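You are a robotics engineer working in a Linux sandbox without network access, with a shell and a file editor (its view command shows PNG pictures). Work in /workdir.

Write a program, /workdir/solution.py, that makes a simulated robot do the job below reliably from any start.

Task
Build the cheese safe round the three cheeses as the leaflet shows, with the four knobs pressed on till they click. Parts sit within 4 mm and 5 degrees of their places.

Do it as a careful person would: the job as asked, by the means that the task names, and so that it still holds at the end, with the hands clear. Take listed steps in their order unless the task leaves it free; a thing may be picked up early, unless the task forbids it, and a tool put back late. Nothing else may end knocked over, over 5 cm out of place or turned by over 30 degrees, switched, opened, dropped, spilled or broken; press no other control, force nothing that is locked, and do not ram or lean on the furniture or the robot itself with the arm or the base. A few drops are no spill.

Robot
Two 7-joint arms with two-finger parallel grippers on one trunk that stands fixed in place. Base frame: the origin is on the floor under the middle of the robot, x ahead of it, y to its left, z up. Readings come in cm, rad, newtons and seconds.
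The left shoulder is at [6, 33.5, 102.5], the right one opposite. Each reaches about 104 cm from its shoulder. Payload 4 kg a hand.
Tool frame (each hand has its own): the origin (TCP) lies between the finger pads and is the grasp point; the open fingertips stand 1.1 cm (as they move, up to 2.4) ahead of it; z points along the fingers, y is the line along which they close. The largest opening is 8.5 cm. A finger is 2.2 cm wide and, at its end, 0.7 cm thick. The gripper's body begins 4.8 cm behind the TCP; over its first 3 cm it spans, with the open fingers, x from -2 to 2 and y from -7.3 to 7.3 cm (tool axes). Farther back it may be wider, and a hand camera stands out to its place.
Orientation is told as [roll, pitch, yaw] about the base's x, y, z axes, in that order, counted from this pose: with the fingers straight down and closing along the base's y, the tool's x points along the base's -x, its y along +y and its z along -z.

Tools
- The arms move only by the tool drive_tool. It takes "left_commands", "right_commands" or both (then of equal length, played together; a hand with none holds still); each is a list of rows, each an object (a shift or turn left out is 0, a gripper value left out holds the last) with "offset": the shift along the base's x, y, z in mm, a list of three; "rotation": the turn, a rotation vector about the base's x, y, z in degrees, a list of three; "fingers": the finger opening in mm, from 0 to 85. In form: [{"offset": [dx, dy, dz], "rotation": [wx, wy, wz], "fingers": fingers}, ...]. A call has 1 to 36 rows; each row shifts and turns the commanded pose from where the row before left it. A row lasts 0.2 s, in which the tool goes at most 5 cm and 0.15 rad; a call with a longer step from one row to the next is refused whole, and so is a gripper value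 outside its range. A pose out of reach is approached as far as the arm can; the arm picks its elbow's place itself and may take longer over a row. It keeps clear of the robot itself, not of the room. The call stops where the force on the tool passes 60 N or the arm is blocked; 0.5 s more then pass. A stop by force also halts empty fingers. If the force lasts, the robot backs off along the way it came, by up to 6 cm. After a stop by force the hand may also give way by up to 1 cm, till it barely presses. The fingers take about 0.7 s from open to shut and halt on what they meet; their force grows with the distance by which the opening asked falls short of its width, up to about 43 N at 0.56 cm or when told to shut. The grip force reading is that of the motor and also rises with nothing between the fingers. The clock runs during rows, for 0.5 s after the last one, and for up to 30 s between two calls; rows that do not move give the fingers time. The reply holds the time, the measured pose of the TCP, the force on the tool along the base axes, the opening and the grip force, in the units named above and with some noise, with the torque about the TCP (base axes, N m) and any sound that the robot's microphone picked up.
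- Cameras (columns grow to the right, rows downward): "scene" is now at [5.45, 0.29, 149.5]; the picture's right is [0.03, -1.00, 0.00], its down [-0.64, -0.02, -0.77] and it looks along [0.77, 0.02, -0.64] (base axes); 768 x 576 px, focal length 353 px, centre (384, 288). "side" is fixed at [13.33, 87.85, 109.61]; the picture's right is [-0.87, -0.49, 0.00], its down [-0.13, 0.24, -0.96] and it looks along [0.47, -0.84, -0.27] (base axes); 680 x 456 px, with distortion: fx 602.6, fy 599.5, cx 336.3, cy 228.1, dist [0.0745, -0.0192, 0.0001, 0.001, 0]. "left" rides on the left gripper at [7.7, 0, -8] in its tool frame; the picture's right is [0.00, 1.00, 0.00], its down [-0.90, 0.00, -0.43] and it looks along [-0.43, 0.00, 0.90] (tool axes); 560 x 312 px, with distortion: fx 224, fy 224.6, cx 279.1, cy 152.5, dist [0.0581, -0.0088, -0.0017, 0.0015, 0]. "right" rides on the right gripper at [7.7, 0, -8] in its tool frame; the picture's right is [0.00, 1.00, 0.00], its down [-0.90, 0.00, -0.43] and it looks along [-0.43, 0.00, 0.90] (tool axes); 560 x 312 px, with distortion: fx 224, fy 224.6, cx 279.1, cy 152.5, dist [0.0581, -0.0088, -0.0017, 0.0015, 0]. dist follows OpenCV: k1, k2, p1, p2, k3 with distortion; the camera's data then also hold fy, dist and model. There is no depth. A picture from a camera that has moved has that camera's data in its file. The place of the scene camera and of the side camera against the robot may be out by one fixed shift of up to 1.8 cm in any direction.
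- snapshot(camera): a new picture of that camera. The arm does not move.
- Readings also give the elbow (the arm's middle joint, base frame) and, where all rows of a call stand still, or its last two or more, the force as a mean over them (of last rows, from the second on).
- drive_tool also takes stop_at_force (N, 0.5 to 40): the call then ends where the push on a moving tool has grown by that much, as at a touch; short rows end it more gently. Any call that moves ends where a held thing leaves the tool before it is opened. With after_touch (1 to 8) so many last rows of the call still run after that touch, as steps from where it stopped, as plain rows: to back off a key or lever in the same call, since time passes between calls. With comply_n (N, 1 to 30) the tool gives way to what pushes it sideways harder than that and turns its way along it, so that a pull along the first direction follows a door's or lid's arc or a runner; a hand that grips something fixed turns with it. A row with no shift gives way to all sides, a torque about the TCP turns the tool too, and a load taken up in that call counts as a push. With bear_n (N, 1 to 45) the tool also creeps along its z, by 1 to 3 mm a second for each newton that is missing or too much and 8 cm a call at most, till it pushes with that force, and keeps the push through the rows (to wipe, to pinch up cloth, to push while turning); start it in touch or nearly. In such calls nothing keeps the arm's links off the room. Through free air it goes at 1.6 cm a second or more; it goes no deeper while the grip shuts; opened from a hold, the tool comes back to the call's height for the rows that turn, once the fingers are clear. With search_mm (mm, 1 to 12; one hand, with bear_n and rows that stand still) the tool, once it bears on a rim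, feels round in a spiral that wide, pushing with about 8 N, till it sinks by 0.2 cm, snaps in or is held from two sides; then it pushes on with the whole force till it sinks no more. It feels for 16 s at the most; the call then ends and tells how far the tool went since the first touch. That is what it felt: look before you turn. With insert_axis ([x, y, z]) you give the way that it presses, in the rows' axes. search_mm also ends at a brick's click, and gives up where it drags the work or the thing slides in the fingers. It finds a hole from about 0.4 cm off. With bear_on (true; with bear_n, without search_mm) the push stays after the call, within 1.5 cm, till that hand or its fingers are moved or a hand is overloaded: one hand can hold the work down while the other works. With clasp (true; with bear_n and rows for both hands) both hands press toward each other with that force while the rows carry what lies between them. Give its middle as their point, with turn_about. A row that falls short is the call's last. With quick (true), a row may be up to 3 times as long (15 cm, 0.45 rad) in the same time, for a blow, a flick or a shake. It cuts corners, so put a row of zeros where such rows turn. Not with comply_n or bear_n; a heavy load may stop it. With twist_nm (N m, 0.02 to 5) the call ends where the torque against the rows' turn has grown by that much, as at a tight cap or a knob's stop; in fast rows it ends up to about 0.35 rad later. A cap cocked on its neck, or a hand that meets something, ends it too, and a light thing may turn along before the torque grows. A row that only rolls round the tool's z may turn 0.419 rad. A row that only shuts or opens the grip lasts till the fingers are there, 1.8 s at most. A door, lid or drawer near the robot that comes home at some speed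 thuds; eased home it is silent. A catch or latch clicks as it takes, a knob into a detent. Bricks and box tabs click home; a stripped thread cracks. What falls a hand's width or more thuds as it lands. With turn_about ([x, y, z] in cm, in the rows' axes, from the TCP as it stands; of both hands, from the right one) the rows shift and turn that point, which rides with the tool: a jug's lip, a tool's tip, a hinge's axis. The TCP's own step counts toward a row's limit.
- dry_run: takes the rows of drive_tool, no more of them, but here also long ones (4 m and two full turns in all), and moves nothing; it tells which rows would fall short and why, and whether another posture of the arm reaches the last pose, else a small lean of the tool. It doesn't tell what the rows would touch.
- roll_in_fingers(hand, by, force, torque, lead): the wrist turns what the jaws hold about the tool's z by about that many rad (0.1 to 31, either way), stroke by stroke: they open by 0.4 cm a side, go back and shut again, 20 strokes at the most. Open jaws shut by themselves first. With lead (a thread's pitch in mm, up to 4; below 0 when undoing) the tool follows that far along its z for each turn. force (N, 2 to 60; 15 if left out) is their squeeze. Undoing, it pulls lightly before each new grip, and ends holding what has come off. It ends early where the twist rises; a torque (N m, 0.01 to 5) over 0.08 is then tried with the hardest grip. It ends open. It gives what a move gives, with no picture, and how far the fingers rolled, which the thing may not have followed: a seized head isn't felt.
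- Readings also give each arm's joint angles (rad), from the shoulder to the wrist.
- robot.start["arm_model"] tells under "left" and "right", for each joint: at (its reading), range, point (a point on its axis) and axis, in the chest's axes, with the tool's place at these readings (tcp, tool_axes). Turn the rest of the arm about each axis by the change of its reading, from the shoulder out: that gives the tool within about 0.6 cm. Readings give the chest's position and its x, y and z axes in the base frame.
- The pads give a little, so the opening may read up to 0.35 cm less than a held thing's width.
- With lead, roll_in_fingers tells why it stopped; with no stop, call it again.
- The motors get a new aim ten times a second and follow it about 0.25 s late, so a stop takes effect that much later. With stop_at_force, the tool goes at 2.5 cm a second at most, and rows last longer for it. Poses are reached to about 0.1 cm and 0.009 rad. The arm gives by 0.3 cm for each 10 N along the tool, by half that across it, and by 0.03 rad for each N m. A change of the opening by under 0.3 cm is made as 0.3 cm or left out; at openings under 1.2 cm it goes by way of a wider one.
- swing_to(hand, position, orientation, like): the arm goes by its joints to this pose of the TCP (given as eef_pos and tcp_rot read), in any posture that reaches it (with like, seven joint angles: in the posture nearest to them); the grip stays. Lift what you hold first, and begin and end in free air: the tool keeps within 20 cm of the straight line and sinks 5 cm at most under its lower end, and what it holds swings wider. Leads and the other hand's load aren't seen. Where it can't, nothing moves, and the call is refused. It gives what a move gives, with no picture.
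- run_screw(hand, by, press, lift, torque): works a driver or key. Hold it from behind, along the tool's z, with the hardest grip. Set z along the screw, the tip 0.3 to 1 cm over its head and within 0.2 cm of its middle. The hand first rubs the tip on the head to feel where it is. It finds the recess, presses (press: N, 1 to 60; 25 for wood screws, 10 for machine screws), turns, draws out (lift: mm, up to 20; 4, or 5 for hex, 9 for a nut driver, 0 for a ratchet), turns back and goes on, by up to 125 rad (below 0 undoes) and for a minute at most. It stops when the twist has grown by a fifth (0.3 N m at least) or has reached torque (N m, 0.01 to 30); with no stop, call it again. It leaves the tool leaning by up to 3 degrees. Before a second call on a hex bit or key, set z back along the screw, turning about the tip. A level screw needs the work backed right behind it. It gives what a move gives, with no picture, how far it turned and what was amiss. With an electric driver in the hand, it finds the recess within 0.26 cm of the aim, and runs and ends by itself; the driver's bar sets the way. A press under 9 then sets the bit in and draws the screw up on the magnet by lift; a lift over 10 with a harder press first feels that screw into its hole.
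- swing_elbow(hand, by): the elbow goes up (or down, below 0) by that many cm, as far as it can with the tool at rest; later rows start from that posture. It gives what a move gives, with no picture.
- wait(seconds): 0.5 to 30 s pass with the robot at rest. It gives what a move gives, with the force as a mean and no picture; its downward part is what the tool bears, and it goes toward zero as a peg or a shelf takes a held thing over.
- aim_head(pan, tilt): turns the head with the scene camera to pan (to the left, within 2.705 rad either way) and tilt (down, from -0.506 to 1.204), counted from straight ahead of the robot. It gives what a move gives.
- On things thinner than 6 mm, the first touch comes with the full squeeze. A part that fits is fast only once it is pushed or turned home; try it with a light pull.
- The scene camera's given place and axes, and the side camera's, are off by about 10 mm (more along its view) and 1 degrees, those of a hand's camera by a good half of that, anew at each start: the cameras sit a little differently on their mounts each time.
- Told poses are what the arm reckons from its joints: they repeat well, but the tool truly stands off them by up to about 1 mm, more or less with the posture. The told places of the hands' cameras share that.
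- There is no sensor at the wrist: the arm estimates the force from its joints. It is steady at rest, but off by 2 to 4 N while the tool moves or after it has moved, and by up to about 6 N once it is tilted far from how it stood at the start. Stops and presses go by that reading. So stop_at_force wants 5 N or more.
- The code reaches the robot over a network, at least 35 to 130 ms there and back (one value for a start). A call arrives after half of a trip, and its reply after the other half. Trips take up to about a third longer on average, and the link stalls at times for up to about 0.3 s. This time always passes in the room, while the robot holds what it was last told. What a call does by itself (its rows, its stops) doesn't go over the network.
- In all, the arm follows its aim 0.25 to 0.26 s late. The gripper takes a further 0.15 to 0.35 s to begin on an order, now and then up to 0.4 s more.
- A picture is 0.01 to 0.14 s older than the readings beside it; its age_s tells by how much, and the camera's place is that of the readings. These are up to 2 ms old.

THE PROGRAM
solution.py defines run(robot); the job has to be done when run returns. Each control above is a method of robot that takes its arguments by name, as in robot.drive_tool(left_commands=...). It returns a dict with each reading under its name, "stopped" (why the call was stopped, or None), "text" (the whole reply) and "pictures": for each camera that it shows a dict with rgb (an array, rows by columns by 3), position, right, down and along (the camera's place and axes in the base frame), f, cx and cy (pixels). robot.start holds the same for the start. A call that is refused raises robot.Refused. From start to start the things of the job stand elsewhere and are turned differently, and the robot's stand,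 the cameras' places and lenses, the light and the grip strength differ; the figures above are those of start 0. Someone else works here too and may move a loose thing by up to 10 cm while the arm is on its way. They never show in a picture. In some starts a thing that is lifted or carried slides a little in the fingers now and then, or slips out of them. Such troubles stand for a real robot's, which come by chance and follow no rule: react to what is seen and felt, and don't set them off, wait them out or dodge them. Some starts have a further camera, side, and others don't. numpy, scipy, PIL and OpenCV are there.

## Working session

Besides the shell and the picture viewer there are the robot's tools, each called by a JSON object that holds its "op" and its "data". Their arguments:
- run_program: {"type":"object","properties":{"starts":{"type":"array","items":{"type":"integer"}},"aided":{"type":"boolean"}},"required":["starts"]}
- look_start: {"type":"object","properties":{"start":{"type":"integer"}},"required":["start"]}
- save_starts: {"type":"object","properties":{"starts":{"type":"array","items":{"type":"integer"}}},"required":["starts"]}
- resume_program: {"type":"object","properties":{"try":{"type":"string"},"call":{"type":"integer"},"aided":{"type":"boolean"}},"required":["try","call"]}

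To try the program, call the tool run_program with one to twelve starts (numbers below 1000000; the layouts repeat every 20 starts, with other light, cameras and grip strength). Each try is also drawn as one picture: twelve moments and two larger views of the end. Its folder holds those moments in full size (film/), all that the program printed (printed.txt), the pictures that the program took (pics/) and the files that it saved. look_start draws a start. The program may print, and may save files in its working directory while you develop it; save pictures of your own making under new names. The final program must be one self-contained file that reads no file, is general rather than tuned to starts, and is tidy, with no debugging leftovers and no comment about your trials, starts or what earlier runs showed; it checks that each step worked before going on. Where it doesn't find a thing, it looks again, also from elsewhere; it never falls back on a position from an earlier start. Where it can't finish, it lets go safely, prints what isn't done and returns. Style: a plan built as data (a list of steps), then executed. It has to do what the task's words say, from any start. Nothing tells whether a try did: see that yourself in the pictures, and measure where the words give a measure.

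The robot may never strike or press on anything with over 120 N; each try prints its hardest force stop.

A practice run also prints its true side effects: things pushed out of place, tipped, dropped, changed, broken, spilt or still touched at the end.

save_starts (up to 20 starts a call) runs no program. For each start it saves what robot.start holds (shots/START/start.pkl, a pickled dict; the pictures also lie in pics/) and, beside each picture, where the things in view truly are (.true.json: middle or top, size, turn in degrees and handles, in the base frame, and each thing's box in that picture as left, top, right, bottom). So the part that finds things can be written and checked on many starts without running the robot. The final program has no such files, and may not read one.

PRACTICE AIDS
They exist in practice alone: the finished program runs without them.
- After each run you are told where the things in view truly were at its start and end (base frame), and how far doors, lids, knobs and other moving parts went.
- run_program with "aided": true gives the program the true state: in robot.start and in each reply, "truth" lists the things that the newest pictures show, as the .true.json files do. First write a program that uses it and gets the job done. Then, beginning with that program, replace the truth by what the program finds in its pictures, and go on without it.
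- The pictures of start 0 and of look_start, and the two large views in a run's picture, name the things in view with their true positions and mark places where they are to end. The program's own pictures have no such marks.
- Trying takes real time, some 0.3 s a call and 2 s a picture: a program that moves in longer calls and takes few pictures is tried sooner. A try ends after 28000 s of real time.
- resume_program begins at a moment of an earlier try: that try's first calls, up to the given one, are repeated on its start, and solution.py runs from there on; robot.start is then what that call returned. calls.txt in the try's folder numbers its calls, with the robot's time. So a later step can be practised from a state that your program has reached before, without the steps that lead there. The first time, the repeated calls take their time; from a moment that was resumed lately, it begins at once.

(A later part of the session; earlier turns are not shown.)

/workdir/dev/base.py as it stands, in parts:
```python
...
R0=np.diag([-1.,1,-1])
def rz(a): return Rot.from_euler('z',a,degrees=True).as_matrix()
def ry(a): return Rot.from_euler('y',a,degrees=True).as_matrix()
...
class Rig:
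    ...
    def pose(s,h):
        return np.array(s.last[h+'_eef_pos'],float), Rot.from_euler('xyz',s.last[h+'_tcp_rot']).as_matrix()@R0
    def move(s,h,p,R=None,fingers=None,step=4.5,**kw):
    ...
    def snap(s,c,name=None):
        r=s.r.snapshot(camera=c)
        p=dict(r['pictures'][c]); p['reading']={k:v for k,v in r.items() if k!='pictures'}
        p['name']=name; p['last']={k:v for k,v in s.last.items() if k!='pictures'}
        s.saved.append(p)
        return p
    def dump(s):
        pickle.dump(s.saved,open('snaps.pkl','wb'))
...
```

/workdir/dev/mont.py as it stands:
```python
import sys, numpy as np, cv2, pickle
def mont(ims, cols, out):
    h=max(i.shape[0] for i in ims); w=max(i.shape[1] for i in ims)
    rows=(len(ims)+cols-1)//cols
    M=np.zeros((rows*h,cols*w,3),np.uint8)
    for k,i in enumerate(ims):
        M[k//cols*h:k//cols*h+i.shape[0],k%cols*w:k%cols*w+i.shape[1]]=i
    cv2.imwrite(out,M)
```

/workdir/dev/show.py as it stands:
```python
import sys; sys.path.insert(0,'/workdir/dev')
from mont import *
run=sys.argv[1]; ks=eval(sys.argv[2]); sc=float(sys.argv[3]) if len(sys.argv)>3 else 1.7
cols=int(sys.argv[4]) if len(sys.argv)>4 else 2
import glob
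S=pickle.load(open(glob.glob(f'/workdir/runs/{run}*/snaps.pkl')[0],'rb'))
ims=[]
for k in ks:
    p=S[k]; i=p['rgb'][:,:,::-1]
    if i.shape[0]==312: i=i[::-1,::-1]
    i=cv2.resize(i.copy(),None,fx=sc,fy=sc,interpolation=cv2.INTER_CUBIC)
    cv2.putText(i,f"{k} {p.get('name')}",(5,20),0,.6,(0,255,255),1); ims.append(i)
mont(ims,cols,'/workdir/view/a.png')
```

View /workdir/view/b.png

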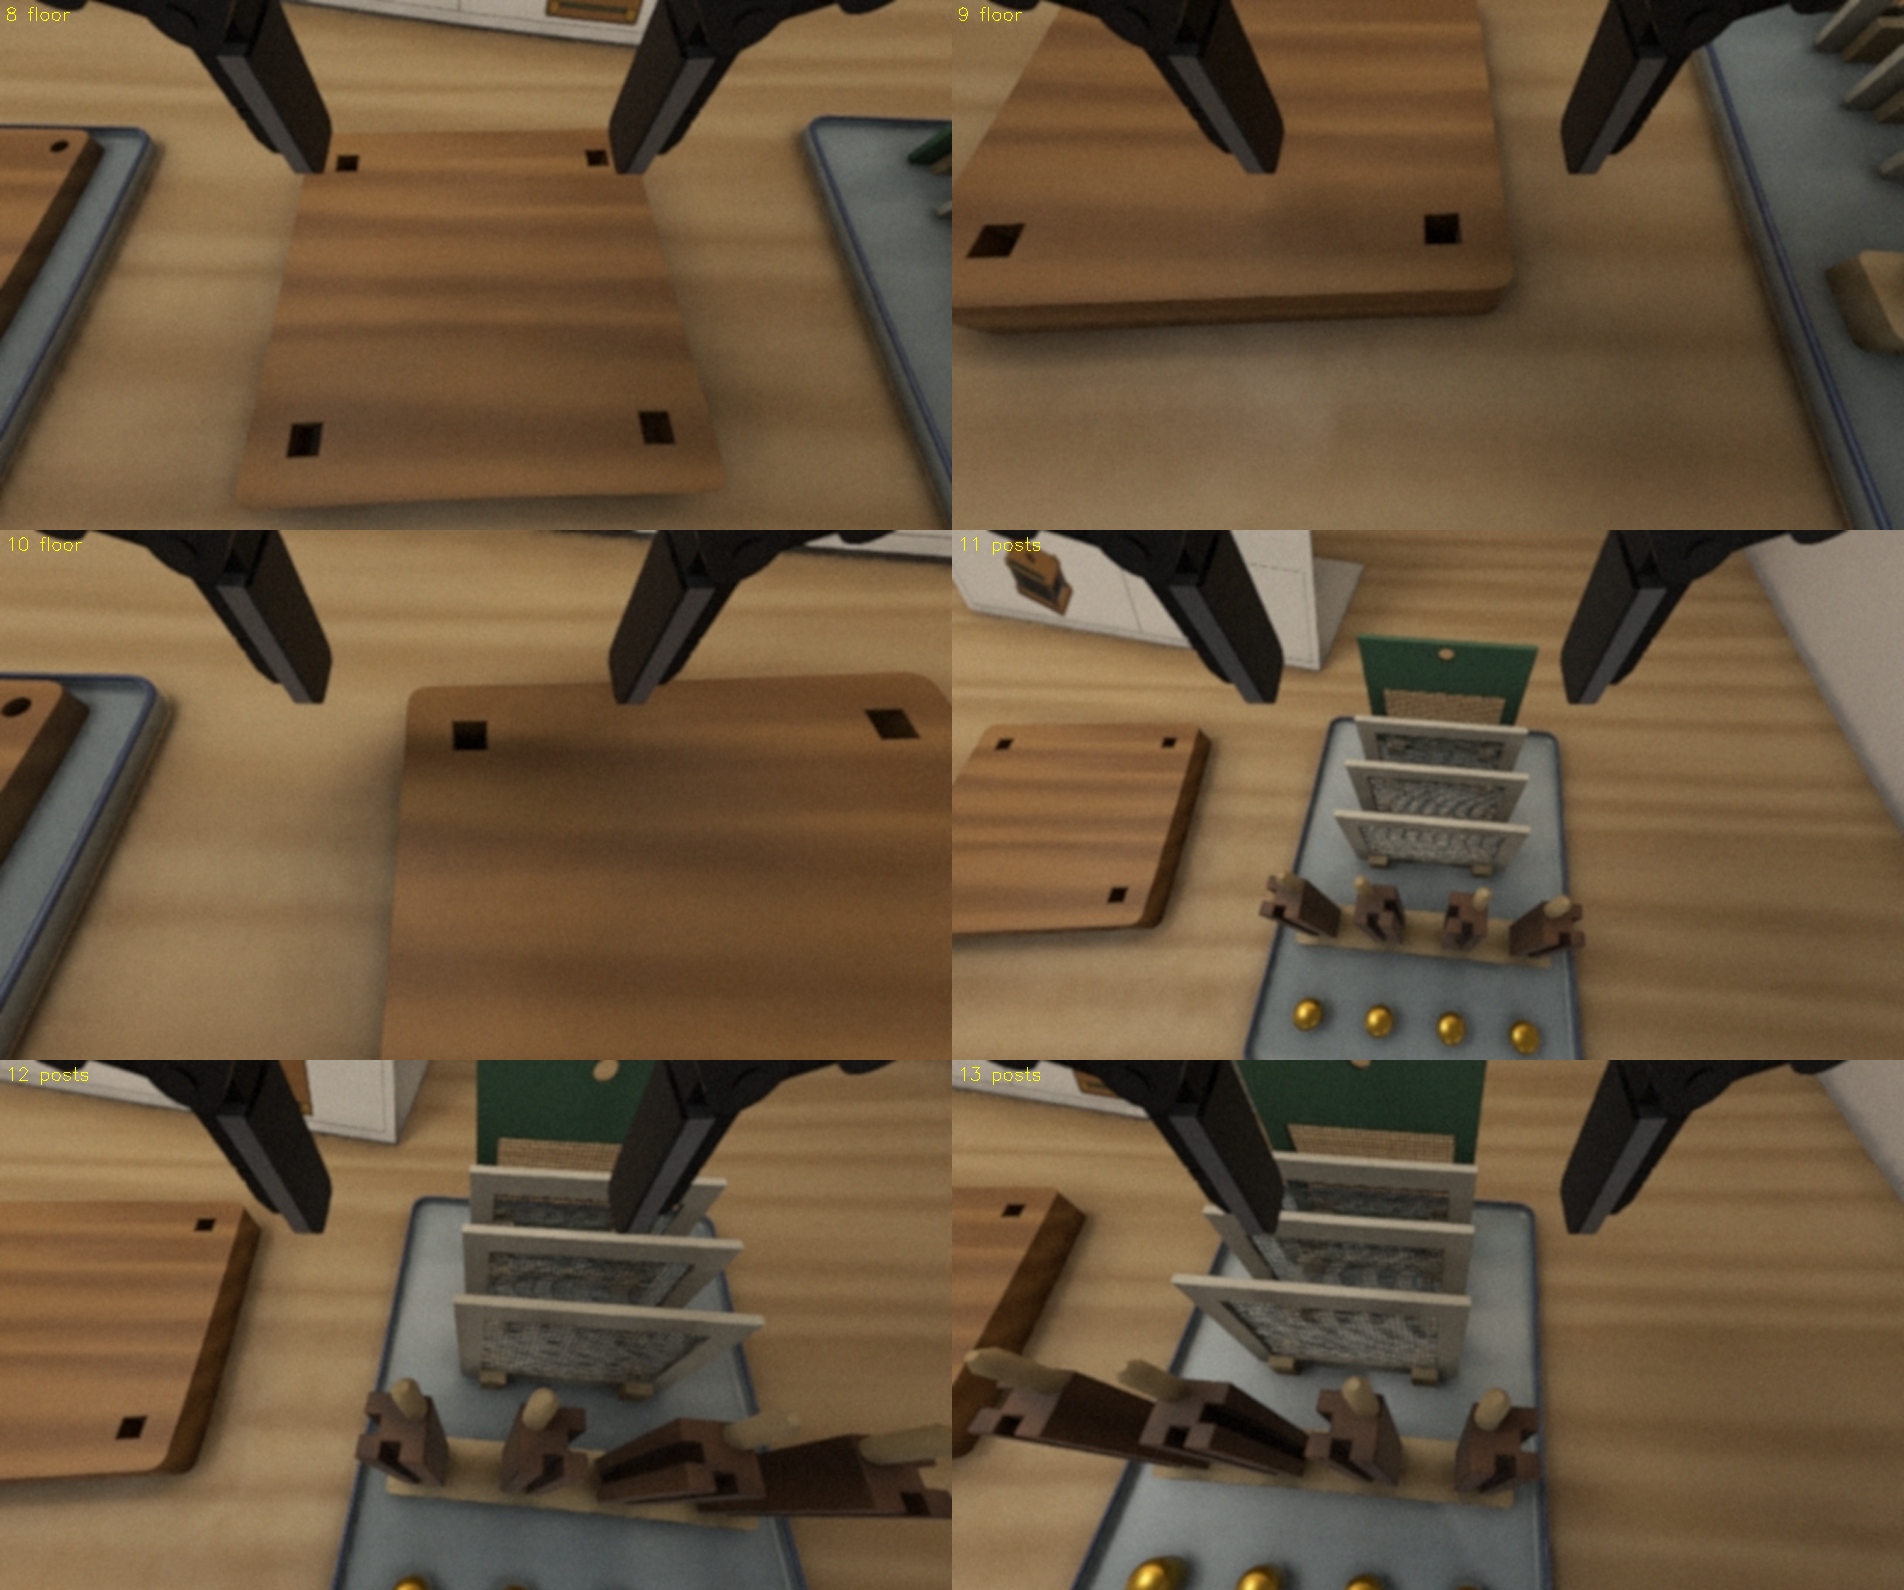

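View /workdir/view/a.png

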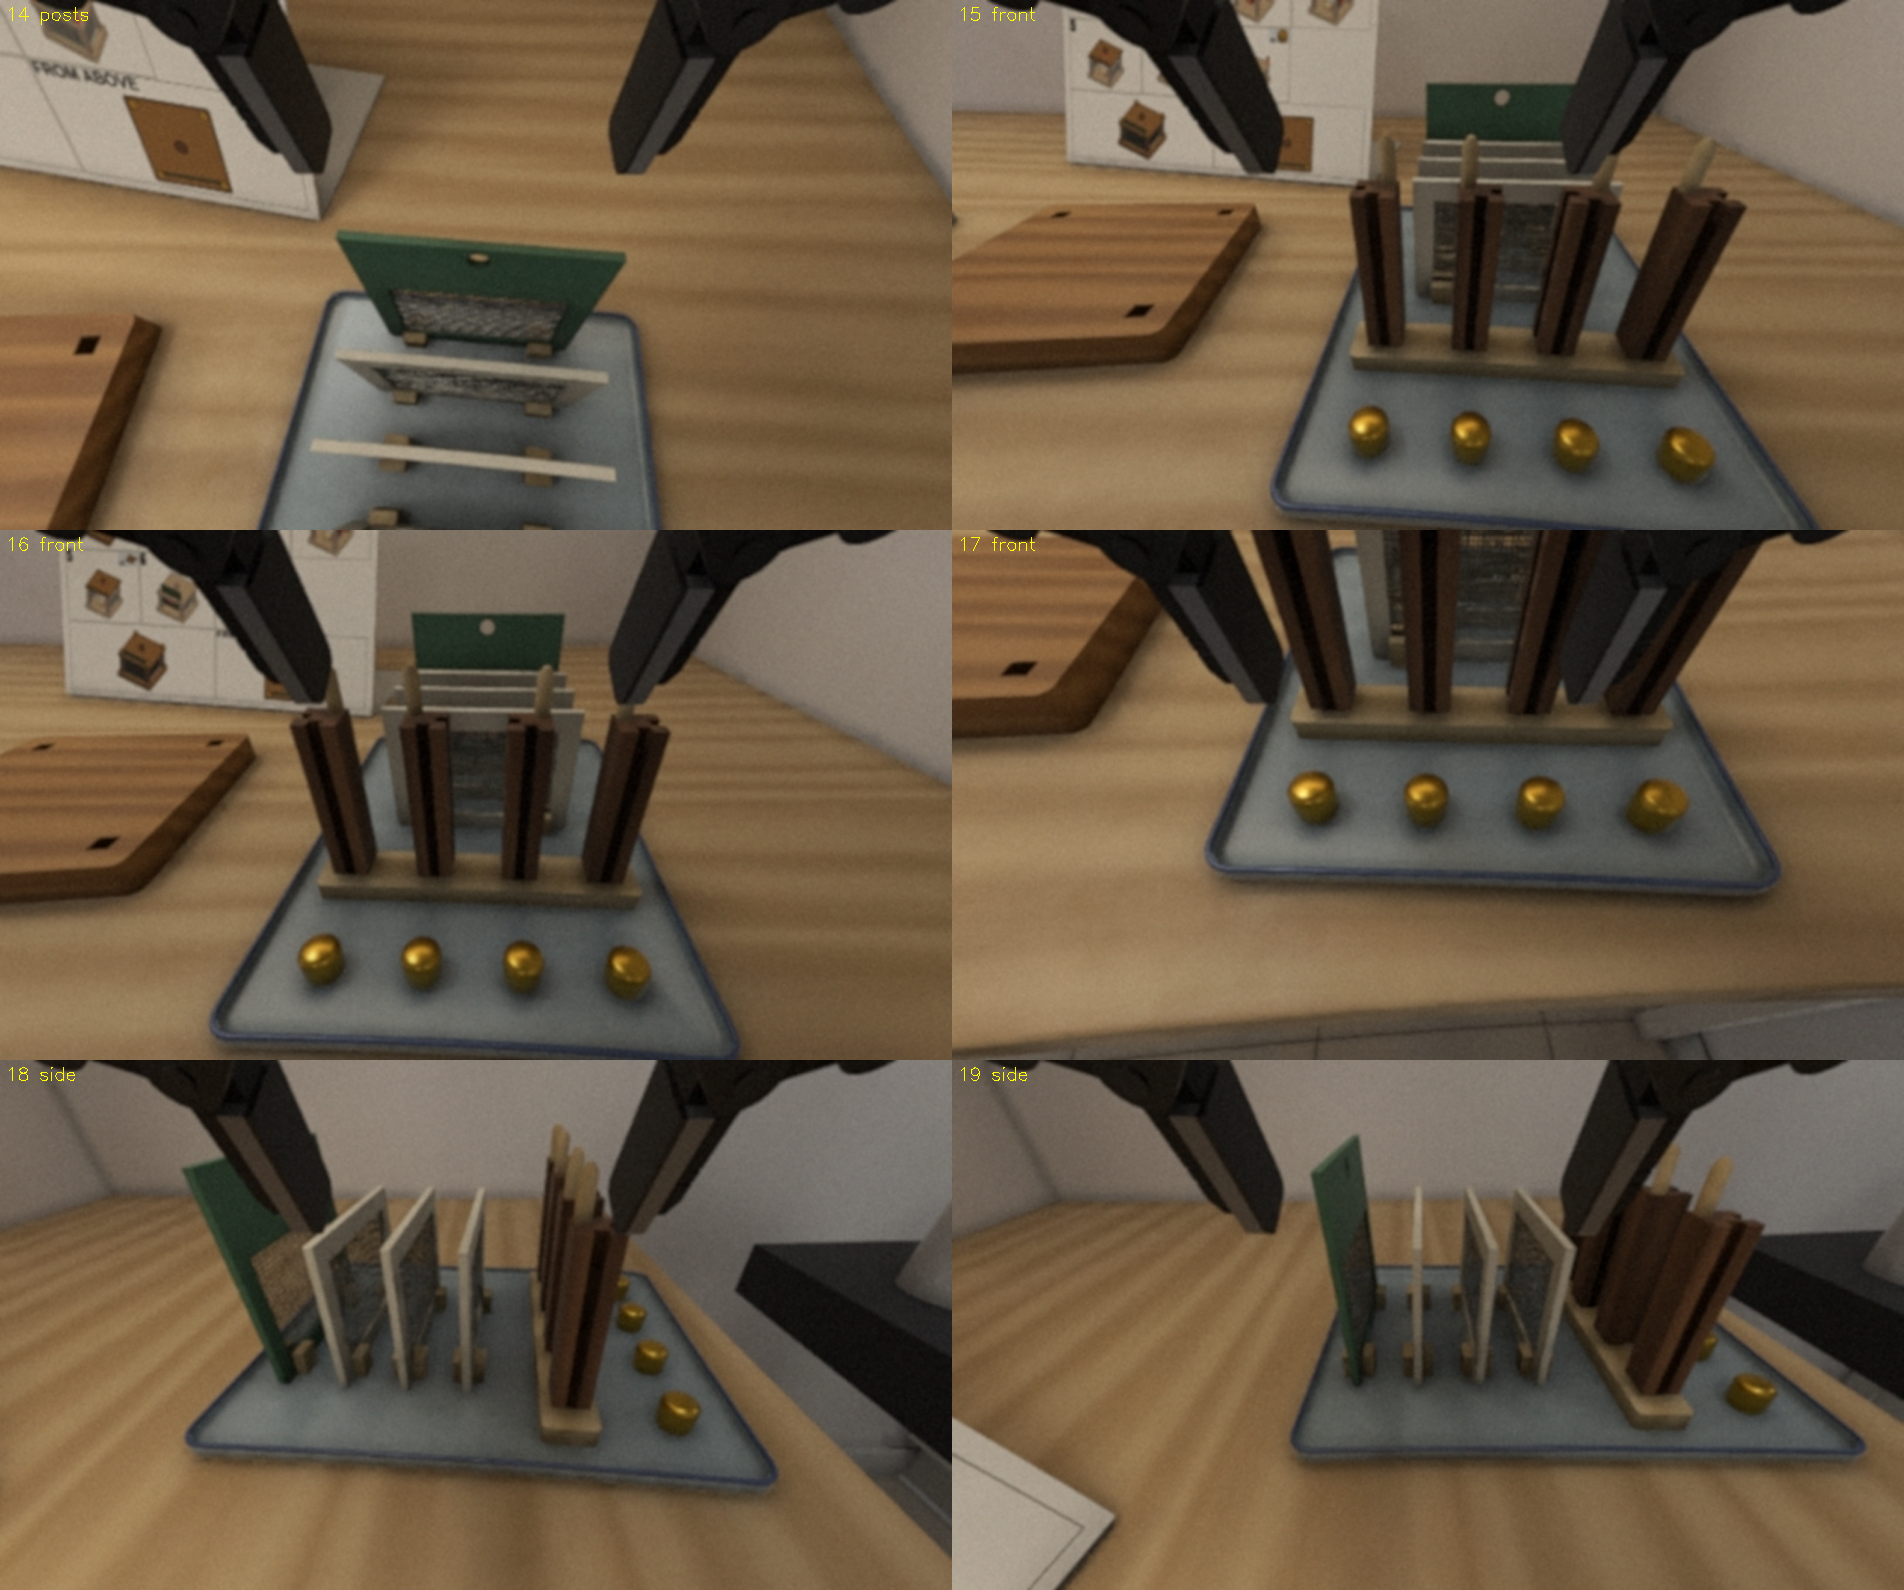

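```bash
cd /workdir; python3 dev/show.py 005 '[20,21,22,23,0,2]'
```

```text
(no output)
```

View /workdir/view/a.png

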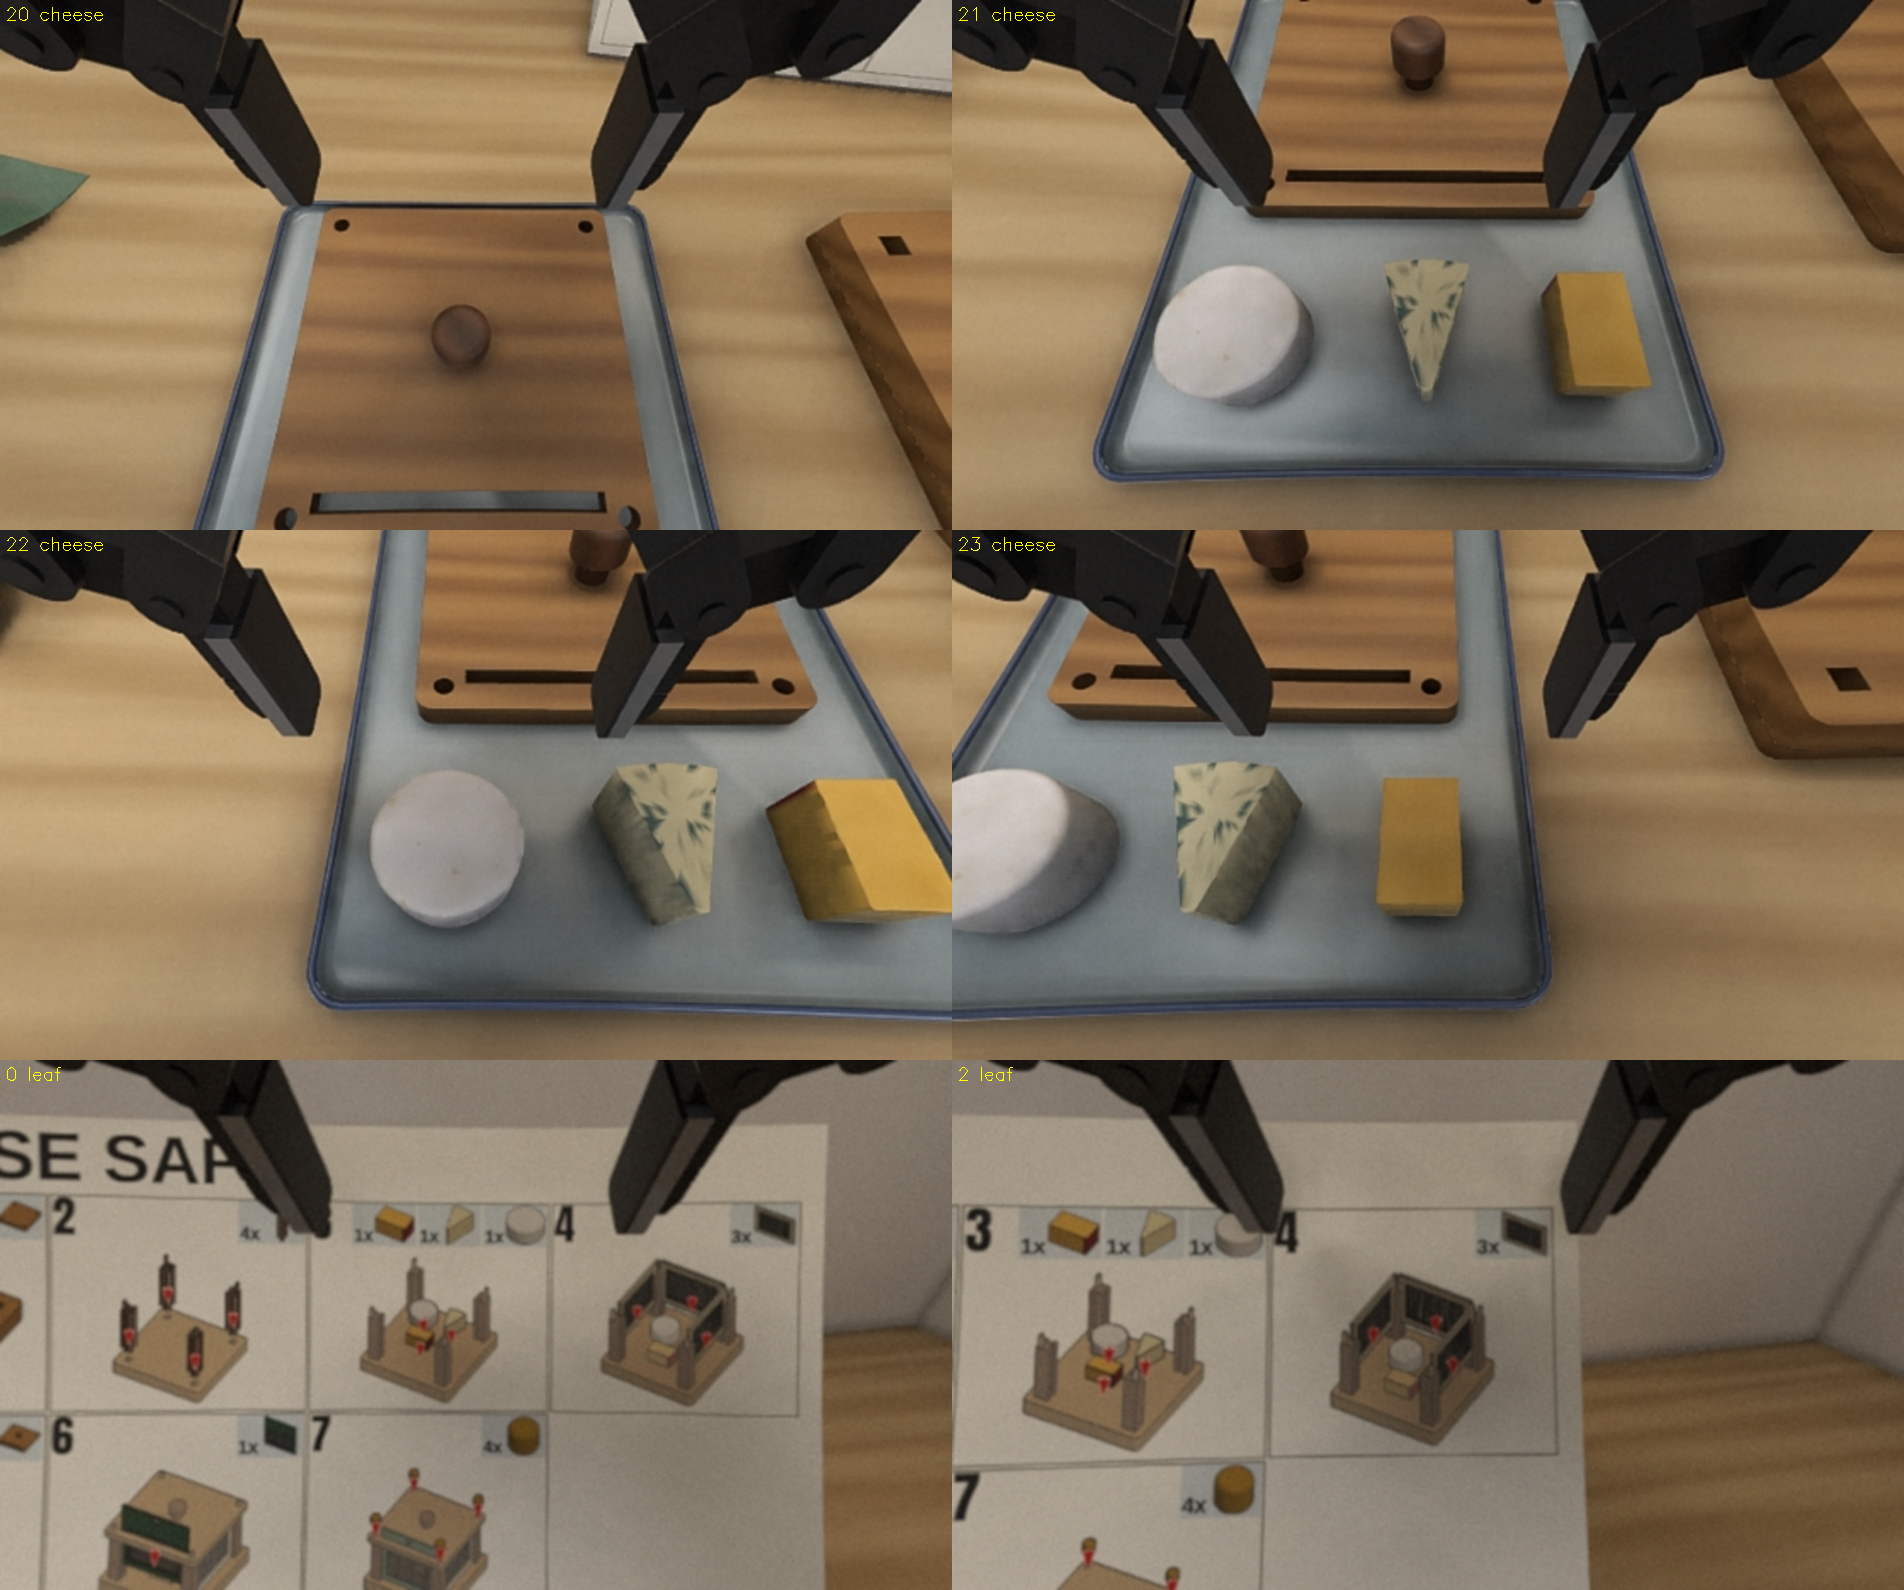

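```bash
cd /workdir
python3 -c "
import pickle
for s in range(20):
    st=pickle.load(open(f'shots/{s}/start.pkl','rb'))
    print(s,st['left_joint angles'],st['left_elbow'],st['right_joint angles'],st['right_elbow'])
"; head -c 1500 runs/005_start10/printed.txt
```

```text
0 [0.002, 0.291, -0.588, 1.468, 0.162, 1.431, 2.55] [17.7, 33.6, 142.88] [-0.667, 0.161, 0.115, 1.887, -0.021, 1.096, -2.353] [11.0, -37.6, 144.01]
1 [-0.08, 0.436, -0.574, 1.356, 0.234, 1.415, 2.655] [23.3, 35.08, 140.79] [-0.517, 0.508, -1.155, 1.414, 0.464, 1.511, 2.525] [22.91, -43.69, 139.51]
2 [-0.401, 0.691, -1.22, 1.482, 0.649, 1.421, 2.304] [29.89, 44.2, 135.3] [-0.133, 0.312, -0.775, 1.438, 0.218, 1.478, 2.505] [18.31, -35.4, 142.59]
3 [-0.037, 0.576, -0.684, 1.386, 0.365, 1.309, 2.477] [28.49, 34.48, 138.01] [-0.846, 0.672, -1.569, 1.627, 0.672, 1.525, 2.384] [22.2, -52.99, 135.79]
4 [-0.021, 0.578, -0.668, 1.379, 0.36, 1.306, 2.478] [28.6, 34.11, 137.89] [-0.864, 0.609, -1.552, 1.562, 0.611, 1.566, 2.456] [20.4, -51.59, 137.41]
5 [-0.185, 0.497, -0.737, 1.454, 0.339, 1.321, 2.564] [25.2, 37.3, 139.71] [-0.66, 0.565, -1.304, 1.546, 0.548, 1.45, 2.471] [22.8, -47.28, 138.3]
6 [0.326, 0.407, -0.36, 1.381, 0.143, 1.379, 2.456] [21.77, 28.28, 141.2] [0.497, 0.37, 0.979, 1.497, -0.307, 1.438, -2.649] [20.21, -26.2, 141.5]
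7 [0.12, 0.342, -0.525, 1.431, 0.171, 1.414, 2.494] [19.81, 32.0, 142.2] [0.424, 0.525, 0.925, 1.365, -0.415, 1.452, -2.656] [25.99, -24.79, 138.6]
8 [-0.211, 0.387, -0.574, 1.567, 0.218, 1.251, 2.742] [21.1, 36.9, 141.6] [-0.23, 0.579, -0.894, 1.456, 0.457, 1.325, 2.447] [27.89, -38.92, 137.98]
9 [0.119, 0.346, -0.525, 1.433, 0.173, 1.41, 2.492] [19.89, 32.02, 142.19] [-0.62, 0.639, -1.372, 1.522, 0.627, 1.491, 2.379] [25.41, -48.09, 136.61]
10 [2.377, -0.824, 1.428, 1.625, 0.819, 1.641, 2.199] [28.7, 53.29, 131.51] [-0.061, 0.527, -0.681, 1.339, 0.33, 1.391, 2.527] [26.7, -34.91, 139.11]
11 [-0.241, 0.524, -0.859, 1.417, 0.396, 1.377, 2.513] [25.92, 38.6, 139.11] [-0.23, 0.555, -0.892, 1.412, 0.431, 1.377, 2.471] [27.0, -38.69, 138.5]
12 [-0.152, 0.34, -0.845, 1.412, 0.251, 1.501, 2.461] [19.33, 35.8, 142.29] [0.009, 0.361, -0.661, 1.499, 0.223, 1.36, 2.457] [20.51, -33.5, 141.99]
13 [0.145, 0.29, -0.41, 1.487, 0.115, 1.388, 2.581] [17.71, 31.9, 142.88] [-0.255, 0.548, -0.864, 1.491, 0.424, 1.297, 2.491] [26.59, -39.2, 138.61]
14 [0.058, 0.52, -0.49, 1.382, 0.244, 1.3, 2.581] [26.6, 32.41, 139.1] [-0.702, 0.642, -1.44, 1.553, 0.637, 1.506, 2.388] [24.23, -49.79, 136.6]
15 [-0.148, 0.611, -0.86, 1.408, 0.463, 1.332, 2.412] [29.29, 37.3, 137.19] [-0.333, 0.571, -0.995, 1.48, 0.483, 1.353, 2.45] [26.81, -41.11, 138.17]
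16 [-0.14, 0.426, -0.607, 1.419, 0.243, 1.372, 2.669] [22.8, 36.02, 140.91] [-0.269, 0.539, -0.862, 1.503, 0.419, 1.292, 2.501] [26.22, -39.3, 138.79]
17 [0.707, 0.318, -0.086, 1.443, 0.028, 1.382, 2.349] [16.29, 24.88, 142.51] [0.171, 0.487, 0.817, 1.41, -0.354, 1.396, -2.492] [25.91, -30.3, 139.51]
18 [0.099, 0.559, -0.51, 1.326, 0.269, 1.325, 2.534] [27.89, 31.5, 138.29] [-0.934, 0.412, -0.058, 1.419, 0.023, 1.312, -2.265] [15.61, -46.82, 141.09]
19 [-0.073, 0.253, -0.621, 1.463, 0.147, 1.471, 2.594] [16.09, 34.39, 143.3] [-0.291, 0.559, -0.953, 1.442, 0.456, 1.375, 2.464] [26.69, -40.0, 138.5]
move left [ 50  30 103] -> [50.01, 30.07, 103.02] [0.004, -0.002, 0.0] None []
move right [ 55 -10 105] -> [55.04, -9.97, 105.03] [-0.004, 0.002, -0.003] None []
move right [86.19 -0.32 99.06] -> [83.34, -1.21, 99.46] [-0.003, -0.588, -0.185] None []
move right [86.64 -0.63 99.13] -> [83.62, -1.19, 99.42] [-0.002, -0.597, -0.187] None []
move right [ 84.08 -10.2   99.02] -> [84.06, -10.17, 99.04] [0.009, -0.635, -0.204] None []
move right [ 84.53 -10.5   99.1 ] -> [84.56, -10.5, 99.03] [-0.004, -0.637, -0.206] None []
move right [88.31  9.55 99.1 ] -> [85.89, -3.21, 99.07] [0.0, -0.641, -0.208] None []
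move right [86.51 19.99 91.81] -> [85.75, -2.3, 98.71] [0.004, -0.644, -0.199] None []
move right [80.71 16.18 84.94] -> [84.29, 2.19, 95.26] [0.001, -0.653, -0.202] None []
move right [76.43 -2.9  84.92] -> [76.54, -2.92, 84.95] [0.005, -0.635, -0.204] None []
move right [ 55 -10 105] -> [54.91, -10.01, 104.89] [-0.001, -0.004, 0.004] None []
move right [53.7  5.8 86. ] -> [53.85, 5.9, 86.04] [-0.004, 0.005, -0.003] None []
move right [48 -1 80] -> [47.91, -1.09, 80.03] [0.004, 0.004, -0.007] None []
move right [61 13 80] -> [60.98, 13.01, 79.94] [0.002, -0.002, 0.002] None []
move right [ 45  -5 100] -> [44.96, -5.01, 100.0] [0.0, -0.007, 0.002] None []
move right [ 48 -26 100] -> [48.1, -25.95, 100.09] [-0.002, 0.005, 0.004] None []
move right [ 50.  -20.5  91. ] -> [49.97, -20.55, 91.0] [-0.004, 0.002, -0.009] None []
move right [ 49 -31  91] -> [49.04, -30.89, 90.87] [0.00
```

{"op": "save_starts", "data": {"starts": [20,21,22,23,24,25,26,27,28,29,30,31,32,33,34,35,36,37,38,39]}}

```text
shots/20: start.pkl, pics/000_scene.true.json, pics/000_right.true.json, pics/000_left.true.json, pics/000_side.true.json
shots/21: start.pkl, pics/000_scene.true.json, pics/000_right.true.json, pics/000_left.true.json, pics/000_side.true.json
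shots/22: start.pkl, pics/000_scene.true.json, pics/000_right.true.json, pics/000_left.true.json, pics/000_side.true.json
shots/23: start.pkl, pics/000_scene.true.json, pics/000_right.true.json, pics/000_left.true.json, pics/000_side.true.json
shots/24: start.pkl, pics/000_scene.true.json, pics/000_right.true.json, pics/000_left.true.json, pics/000_side.true.json
shots/25: start.pkl, pics/000_scene.true.json, pics/000_right.true.json, pics/000_left.true.json, pics/000_side.true.json
shots/26: start.pkl, pics/000_scene.true.json, pics/000_right.true.json, pics/000_left.true.json, pics/000_side.true.json
shots/27: start.pkl, pics/000_scene.true.json, pics/000_right.true.json, pics/000_left.true.json, pics/000_side.true.json
shots/28: start.pkl, pics/000_scene.true.json, pics/000_right.true.json, pics/000_left.true.json, pics/000_side.true.json
shots/29: start.pkl, pics/000_scene.true.json, pics/000_right.true.json, pics/000_left.true.json, pics/000_side.true.json
shots/30: start.pkl, pics/000_scene.true.json, pics/000_right.true.json, pics/000_left.true.json, pics/000_side.true.json
shots/31: start.pkl, pics/000_scene.true.json, pics/000_right.true.json, pics/000_left.true.json, pics/000_side.true.json
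shots/32: start.pkl, pics/000_scene.true.json, pics/000_right.true.json, pics/000_left.true.json, pics/000_side.true.json
shots/33: start.pkl, pics/000_scene.true.json, pics/000_right.true.json, pics/000_left.true.json, pics/000_side.true.json
shots/34: start.pkl, pics/000_scene.true.json, pics/000_right.true.json, pics/000_left.true.json, pics/000_side.true.json
shots/35: start.pkl, pics/000_scene.true.json, pics/000_right.true.json, pics/000_left.true.json, pics/000_side.true.json
shots/36: start.pkl, pics/000_scene.true.json, pics/000_right.true.json, pics/000_left.true.json, pics/000_side.true.json
shots/37: start.pkl, pics/000_scene.true.json, pics/000_right.true.json, pics/000_left.true.json, pics/000_side.true.json
shots/38: start.pkl, pics/000_scene.true.json, pics/000_right.true.json, pics/000_left.true.json, pics/000_side.true.json
shots/39: start.pkl, pics/000_scene.true.json, pics/000_right.true.json, pics/000_left.true.json, pics/000_side.true.json
```

```bash
cd /workdir; cat > dev/e3.py <<'E'
def T(r,name):
    return [t for t in r['truth'] if t['name']==name]
def run(robot):
    g=Rig(robot)
    f=T(robot.start,'cheese safe floor')[0]
    c=np.array(f['centre']); a=f['yaw']+90; F=rz(a)
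    R=F@ry(-28)@R0
    g.move('left',[45,30,103])
    g.move('right',c+F@[12,0,12],R,fingers=85)
    r=g.move('right',c+F@[12,0,0.6],R); print(r['text'])
    g.snap('right')
    for k in range(6):
        r=g.move('right',c+F@[10-2*k,0,0.6],R,step=0.5); print(r['right_force'])
    g.move('right',c+F@[2,0,0.6],R)
    g.move('right',c+F@[2,0,14],R)
    g.snap('right')
    p,_=g.pose('right')
    print(robot.dry_run(right_commands=[{'offset':[200,100,0]}]))
    print(robot.dry_run(right_commands=[{'offset':[0,0,0],'rotation':[0,0,170]}]))
    g.dump()
E
cat dev/base.py dev/e3.py > solution.py
```

```text
(no output)
```

{"op": "run_program", "data": {"starts": [4], "aided": true}}

```text
start 4: the program ran to its end; ended at 19 s after 15 calls; force stops 0; side effects: none; picture: runs/007_start4/film.png
truly, at the start (base frame, cm): cheese safe floor middle [68.9, -6.2, 75.3], turned -88.0 degrees; grooved post middle [59.1, -27.3, 81.4], turned -97.0 degrees; grooved post middle [58.5, -32.5, 81.4], turned -7.0 degrees; grooved post middle [57.9, -37.6, 81.4], turned -97.0 degrees; grooved post middle [57.3, -42.8, 81.4], turned -7.0 degrees; gauze panel middle [64.2, -35.8, 79.3], turned -97.0 degrees; gauze panel middle [68.2, -36.2, 79.3], turned -97.0 degrees; gauze panel middle [72.2, -36.7, 79.3], turned -97.0 degrees; sliding gauze door middle [76.4, -37.2, 81.1], turned -97.0 degrees; small camembert middle [58.0, 35.5, 75.7], turned -19.0 degrees; blue cheese wedge middle [55.5, 28.1, 76.0], turned -19.0 degrees; waxed gouda block middle [53.3, 21.5, 75.7], turned -19.0 degrees; cheese safe roof middle [70.5, 23.5, 76.5], turned -109.0 degrees; brass knob middle [52.9, -26.6, 75.4], turned -97.0 degrees; brass knob middle [52.3, -31.8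, 75.4], turned -97.0 degrees; brass knob middle [51.7, -36.9, 75.4], turned -97.0 degrees
truly, at the end (base frame, cm): cheese safe floor middle [57.7, -6.5, 75.3], turned -88.0 degrees; grooved post middle [59.1, -27.3, 81.4], turned -97.0 degrees; grooved post middle [58.5, -32.5, 81.4], turned -7.0 degrees; grooved post middle [57.9, -37.6, 81.4], turned -97.0 degrees; grooved post middle [57.3, -42.8, 81.4], turned -7.0 degrees; gauze panel middle [64.2, -35.8, 79.3], turned -97.0 degrees; gauze panel middle [68.2, -36.2, 79.3], turned -97.0 degrees; gauze panel middle [72.2, -36.7, 79.3], turned -97.0 degrees; sliding gauze door middle [76.4, -37.2, 81.1], turned -97.0 degrees; small camembert middle [58.0, 35.5, 75.7], turned -19.0 degrees; blue cheese wedge middle [55.5, 28.1, 76.0], turned -19.0 degrees; waxed gouda block middle [53.3, 21.5, 75.7], turned -19.0 degrees; cheese safe roof middle [70.5, 23.5, 76.5], turned -109.0 degrees; brass knob middle [52.9, -26.6, 75.4], turned -97.0 degrees; brass knob middle [52.3, -31.8, 75.4], turned -97.0 degrees; brass knob middle [51.7, -36.9, 75.4], turned -97.0 degrees
its end (1 is at the shoulder); short by 0.0 cm and 2.059 rad; no clear posture reaches the last pose from here)', 'right hand would fall short': 'row 1 (row 1: joint 7 at its end (1 is at the shoulder); short by 0.0 cm and 2.059 rad; no clear posture reaches the last pose from here)', 'truth': [{'name': 'cheese safe floor', 'centre': [57.7, -6.5, 75.3], 'size': [19.0, 19.0, 2.6], 'yaw': -88.0, 'tilt': 0, 'foot_top_z': [74.0, 76.6]}, {'name': 'grooved post', 'centre': [59.1, -27.3, 81.4], 'size': [2.2, 2.2, 14.1], 'yaw': -97.0, 'tilt': 0, 'foot_top_z': [74.4, 88.5]}, {'name': 'grooved post', 'centre': [58.5, -32.5, 81.4], 'size': [2.2, 2.2, 14.1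], 'yaw': -7.0, 'tilt': 0, 'foot_top_z': [74.4, 88.5]}, {'name': 'grooved post', 'centre': [57.9, -37.6, 81.4], 'size': [2.2, 2.2, 14.1], 'yaw': -97.0, 'tilt': 0, 'foot_top_z': [74.4, 88.5]}, {'name': 'grooved post', 'centre': [57.3, -42.8, 81.4], 'size': [2.2, 2.2, 14.1], 'yaw': -7.0, 'tilt': 0, 'foot_top_z': [74.4, 88.5]}, {'name': 'gauze panel', 'centre': [64.2, -35.8, 79.3], 'size': [13.2, 0.5, 9.8], 'yaw': -97.0, 'tilt': 0, 'foot_top_z': [74.4, 84.2]}, {'name': 'gauze panel', 'centre': [68.2, -36.2, 79.3], 'size': [13.2, 0.5, 9.8], 'yaw': -97.0, 'tilt': 0, 'foot_top_z': [74.4, 84.2]}, {'name': 'gauze panel', 'centre': [72.2, -36.7, 79.3], 'size': [13.2, 0.5, 9.8], 'yaw': -97.0, 'tilt': 0, 'foot_top_z': [74.4, 84.2]}, {'name': 'sliding gauze door', 'centre': [76.4, -37.2, 81.1], 'size': [13.2, 0.5, 13.4], 'yaw': -97.0, 'tilt': 3, 'foot_top_z': [74.4, 87.8]}, {'name': 'small camembert', 'centre': [58.0, 35.5, 75.7], 'size': [5.4, 5.4, 2.6], 'yaw': -19.0, 'tilt': 0, 'foot_top_z': [74.4, 77.0]}, {'name': 'blue cheese wedge', 'centre': [55.5, 28.1, 76.0], 'size': [5.2, 3.6, 3.2], 'yaw': -19.0, 'tilt': 0, 'foot_top_z': [74.4, 77.6]}, {'name': 'waxed gouda block', 'centre': [53.3, 21.5, 75.7], 'size': [4.6, 2.8, 2.6], 'yaw': -19.0, 'tilt': 0, 'foot_top_z': [74.4, 77.0]}, {'name': 'cheese safe roof', 'centre': [70.5, 23.5, 76.5], 'size': [18.2, 18.2, 4.2], 'yaw': -109.0, 'tilt': 0, 'foot_top_z': [74.4, 78.6]}, {'name': 'brass knob', 'centre': [52.9, -26.6, 75.4], 'size': [2.1, 2.1, 2.0], 'yaw': -97.0, 'tilt': 0, 'foot_top_z': [74.4, 76.4]}, {'name': 'brass knob', 'centre': [52.3, -31.8, 75.4], 'size': [2.1, 2.1, 2.0], 'yaw': -97.0, 'tilt': 0, 'foot_top_z': [74.4, 76.4]}, {'name': 'brass knob', 'centre': [51.7, -36.9, 75.4], 'size': [2.1, 2.1, 2.0], 'yaw': -97.0, 'tilt': 0,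 'foot_top_z': [74.4, 76.4]}], 'pictures': {}}
```

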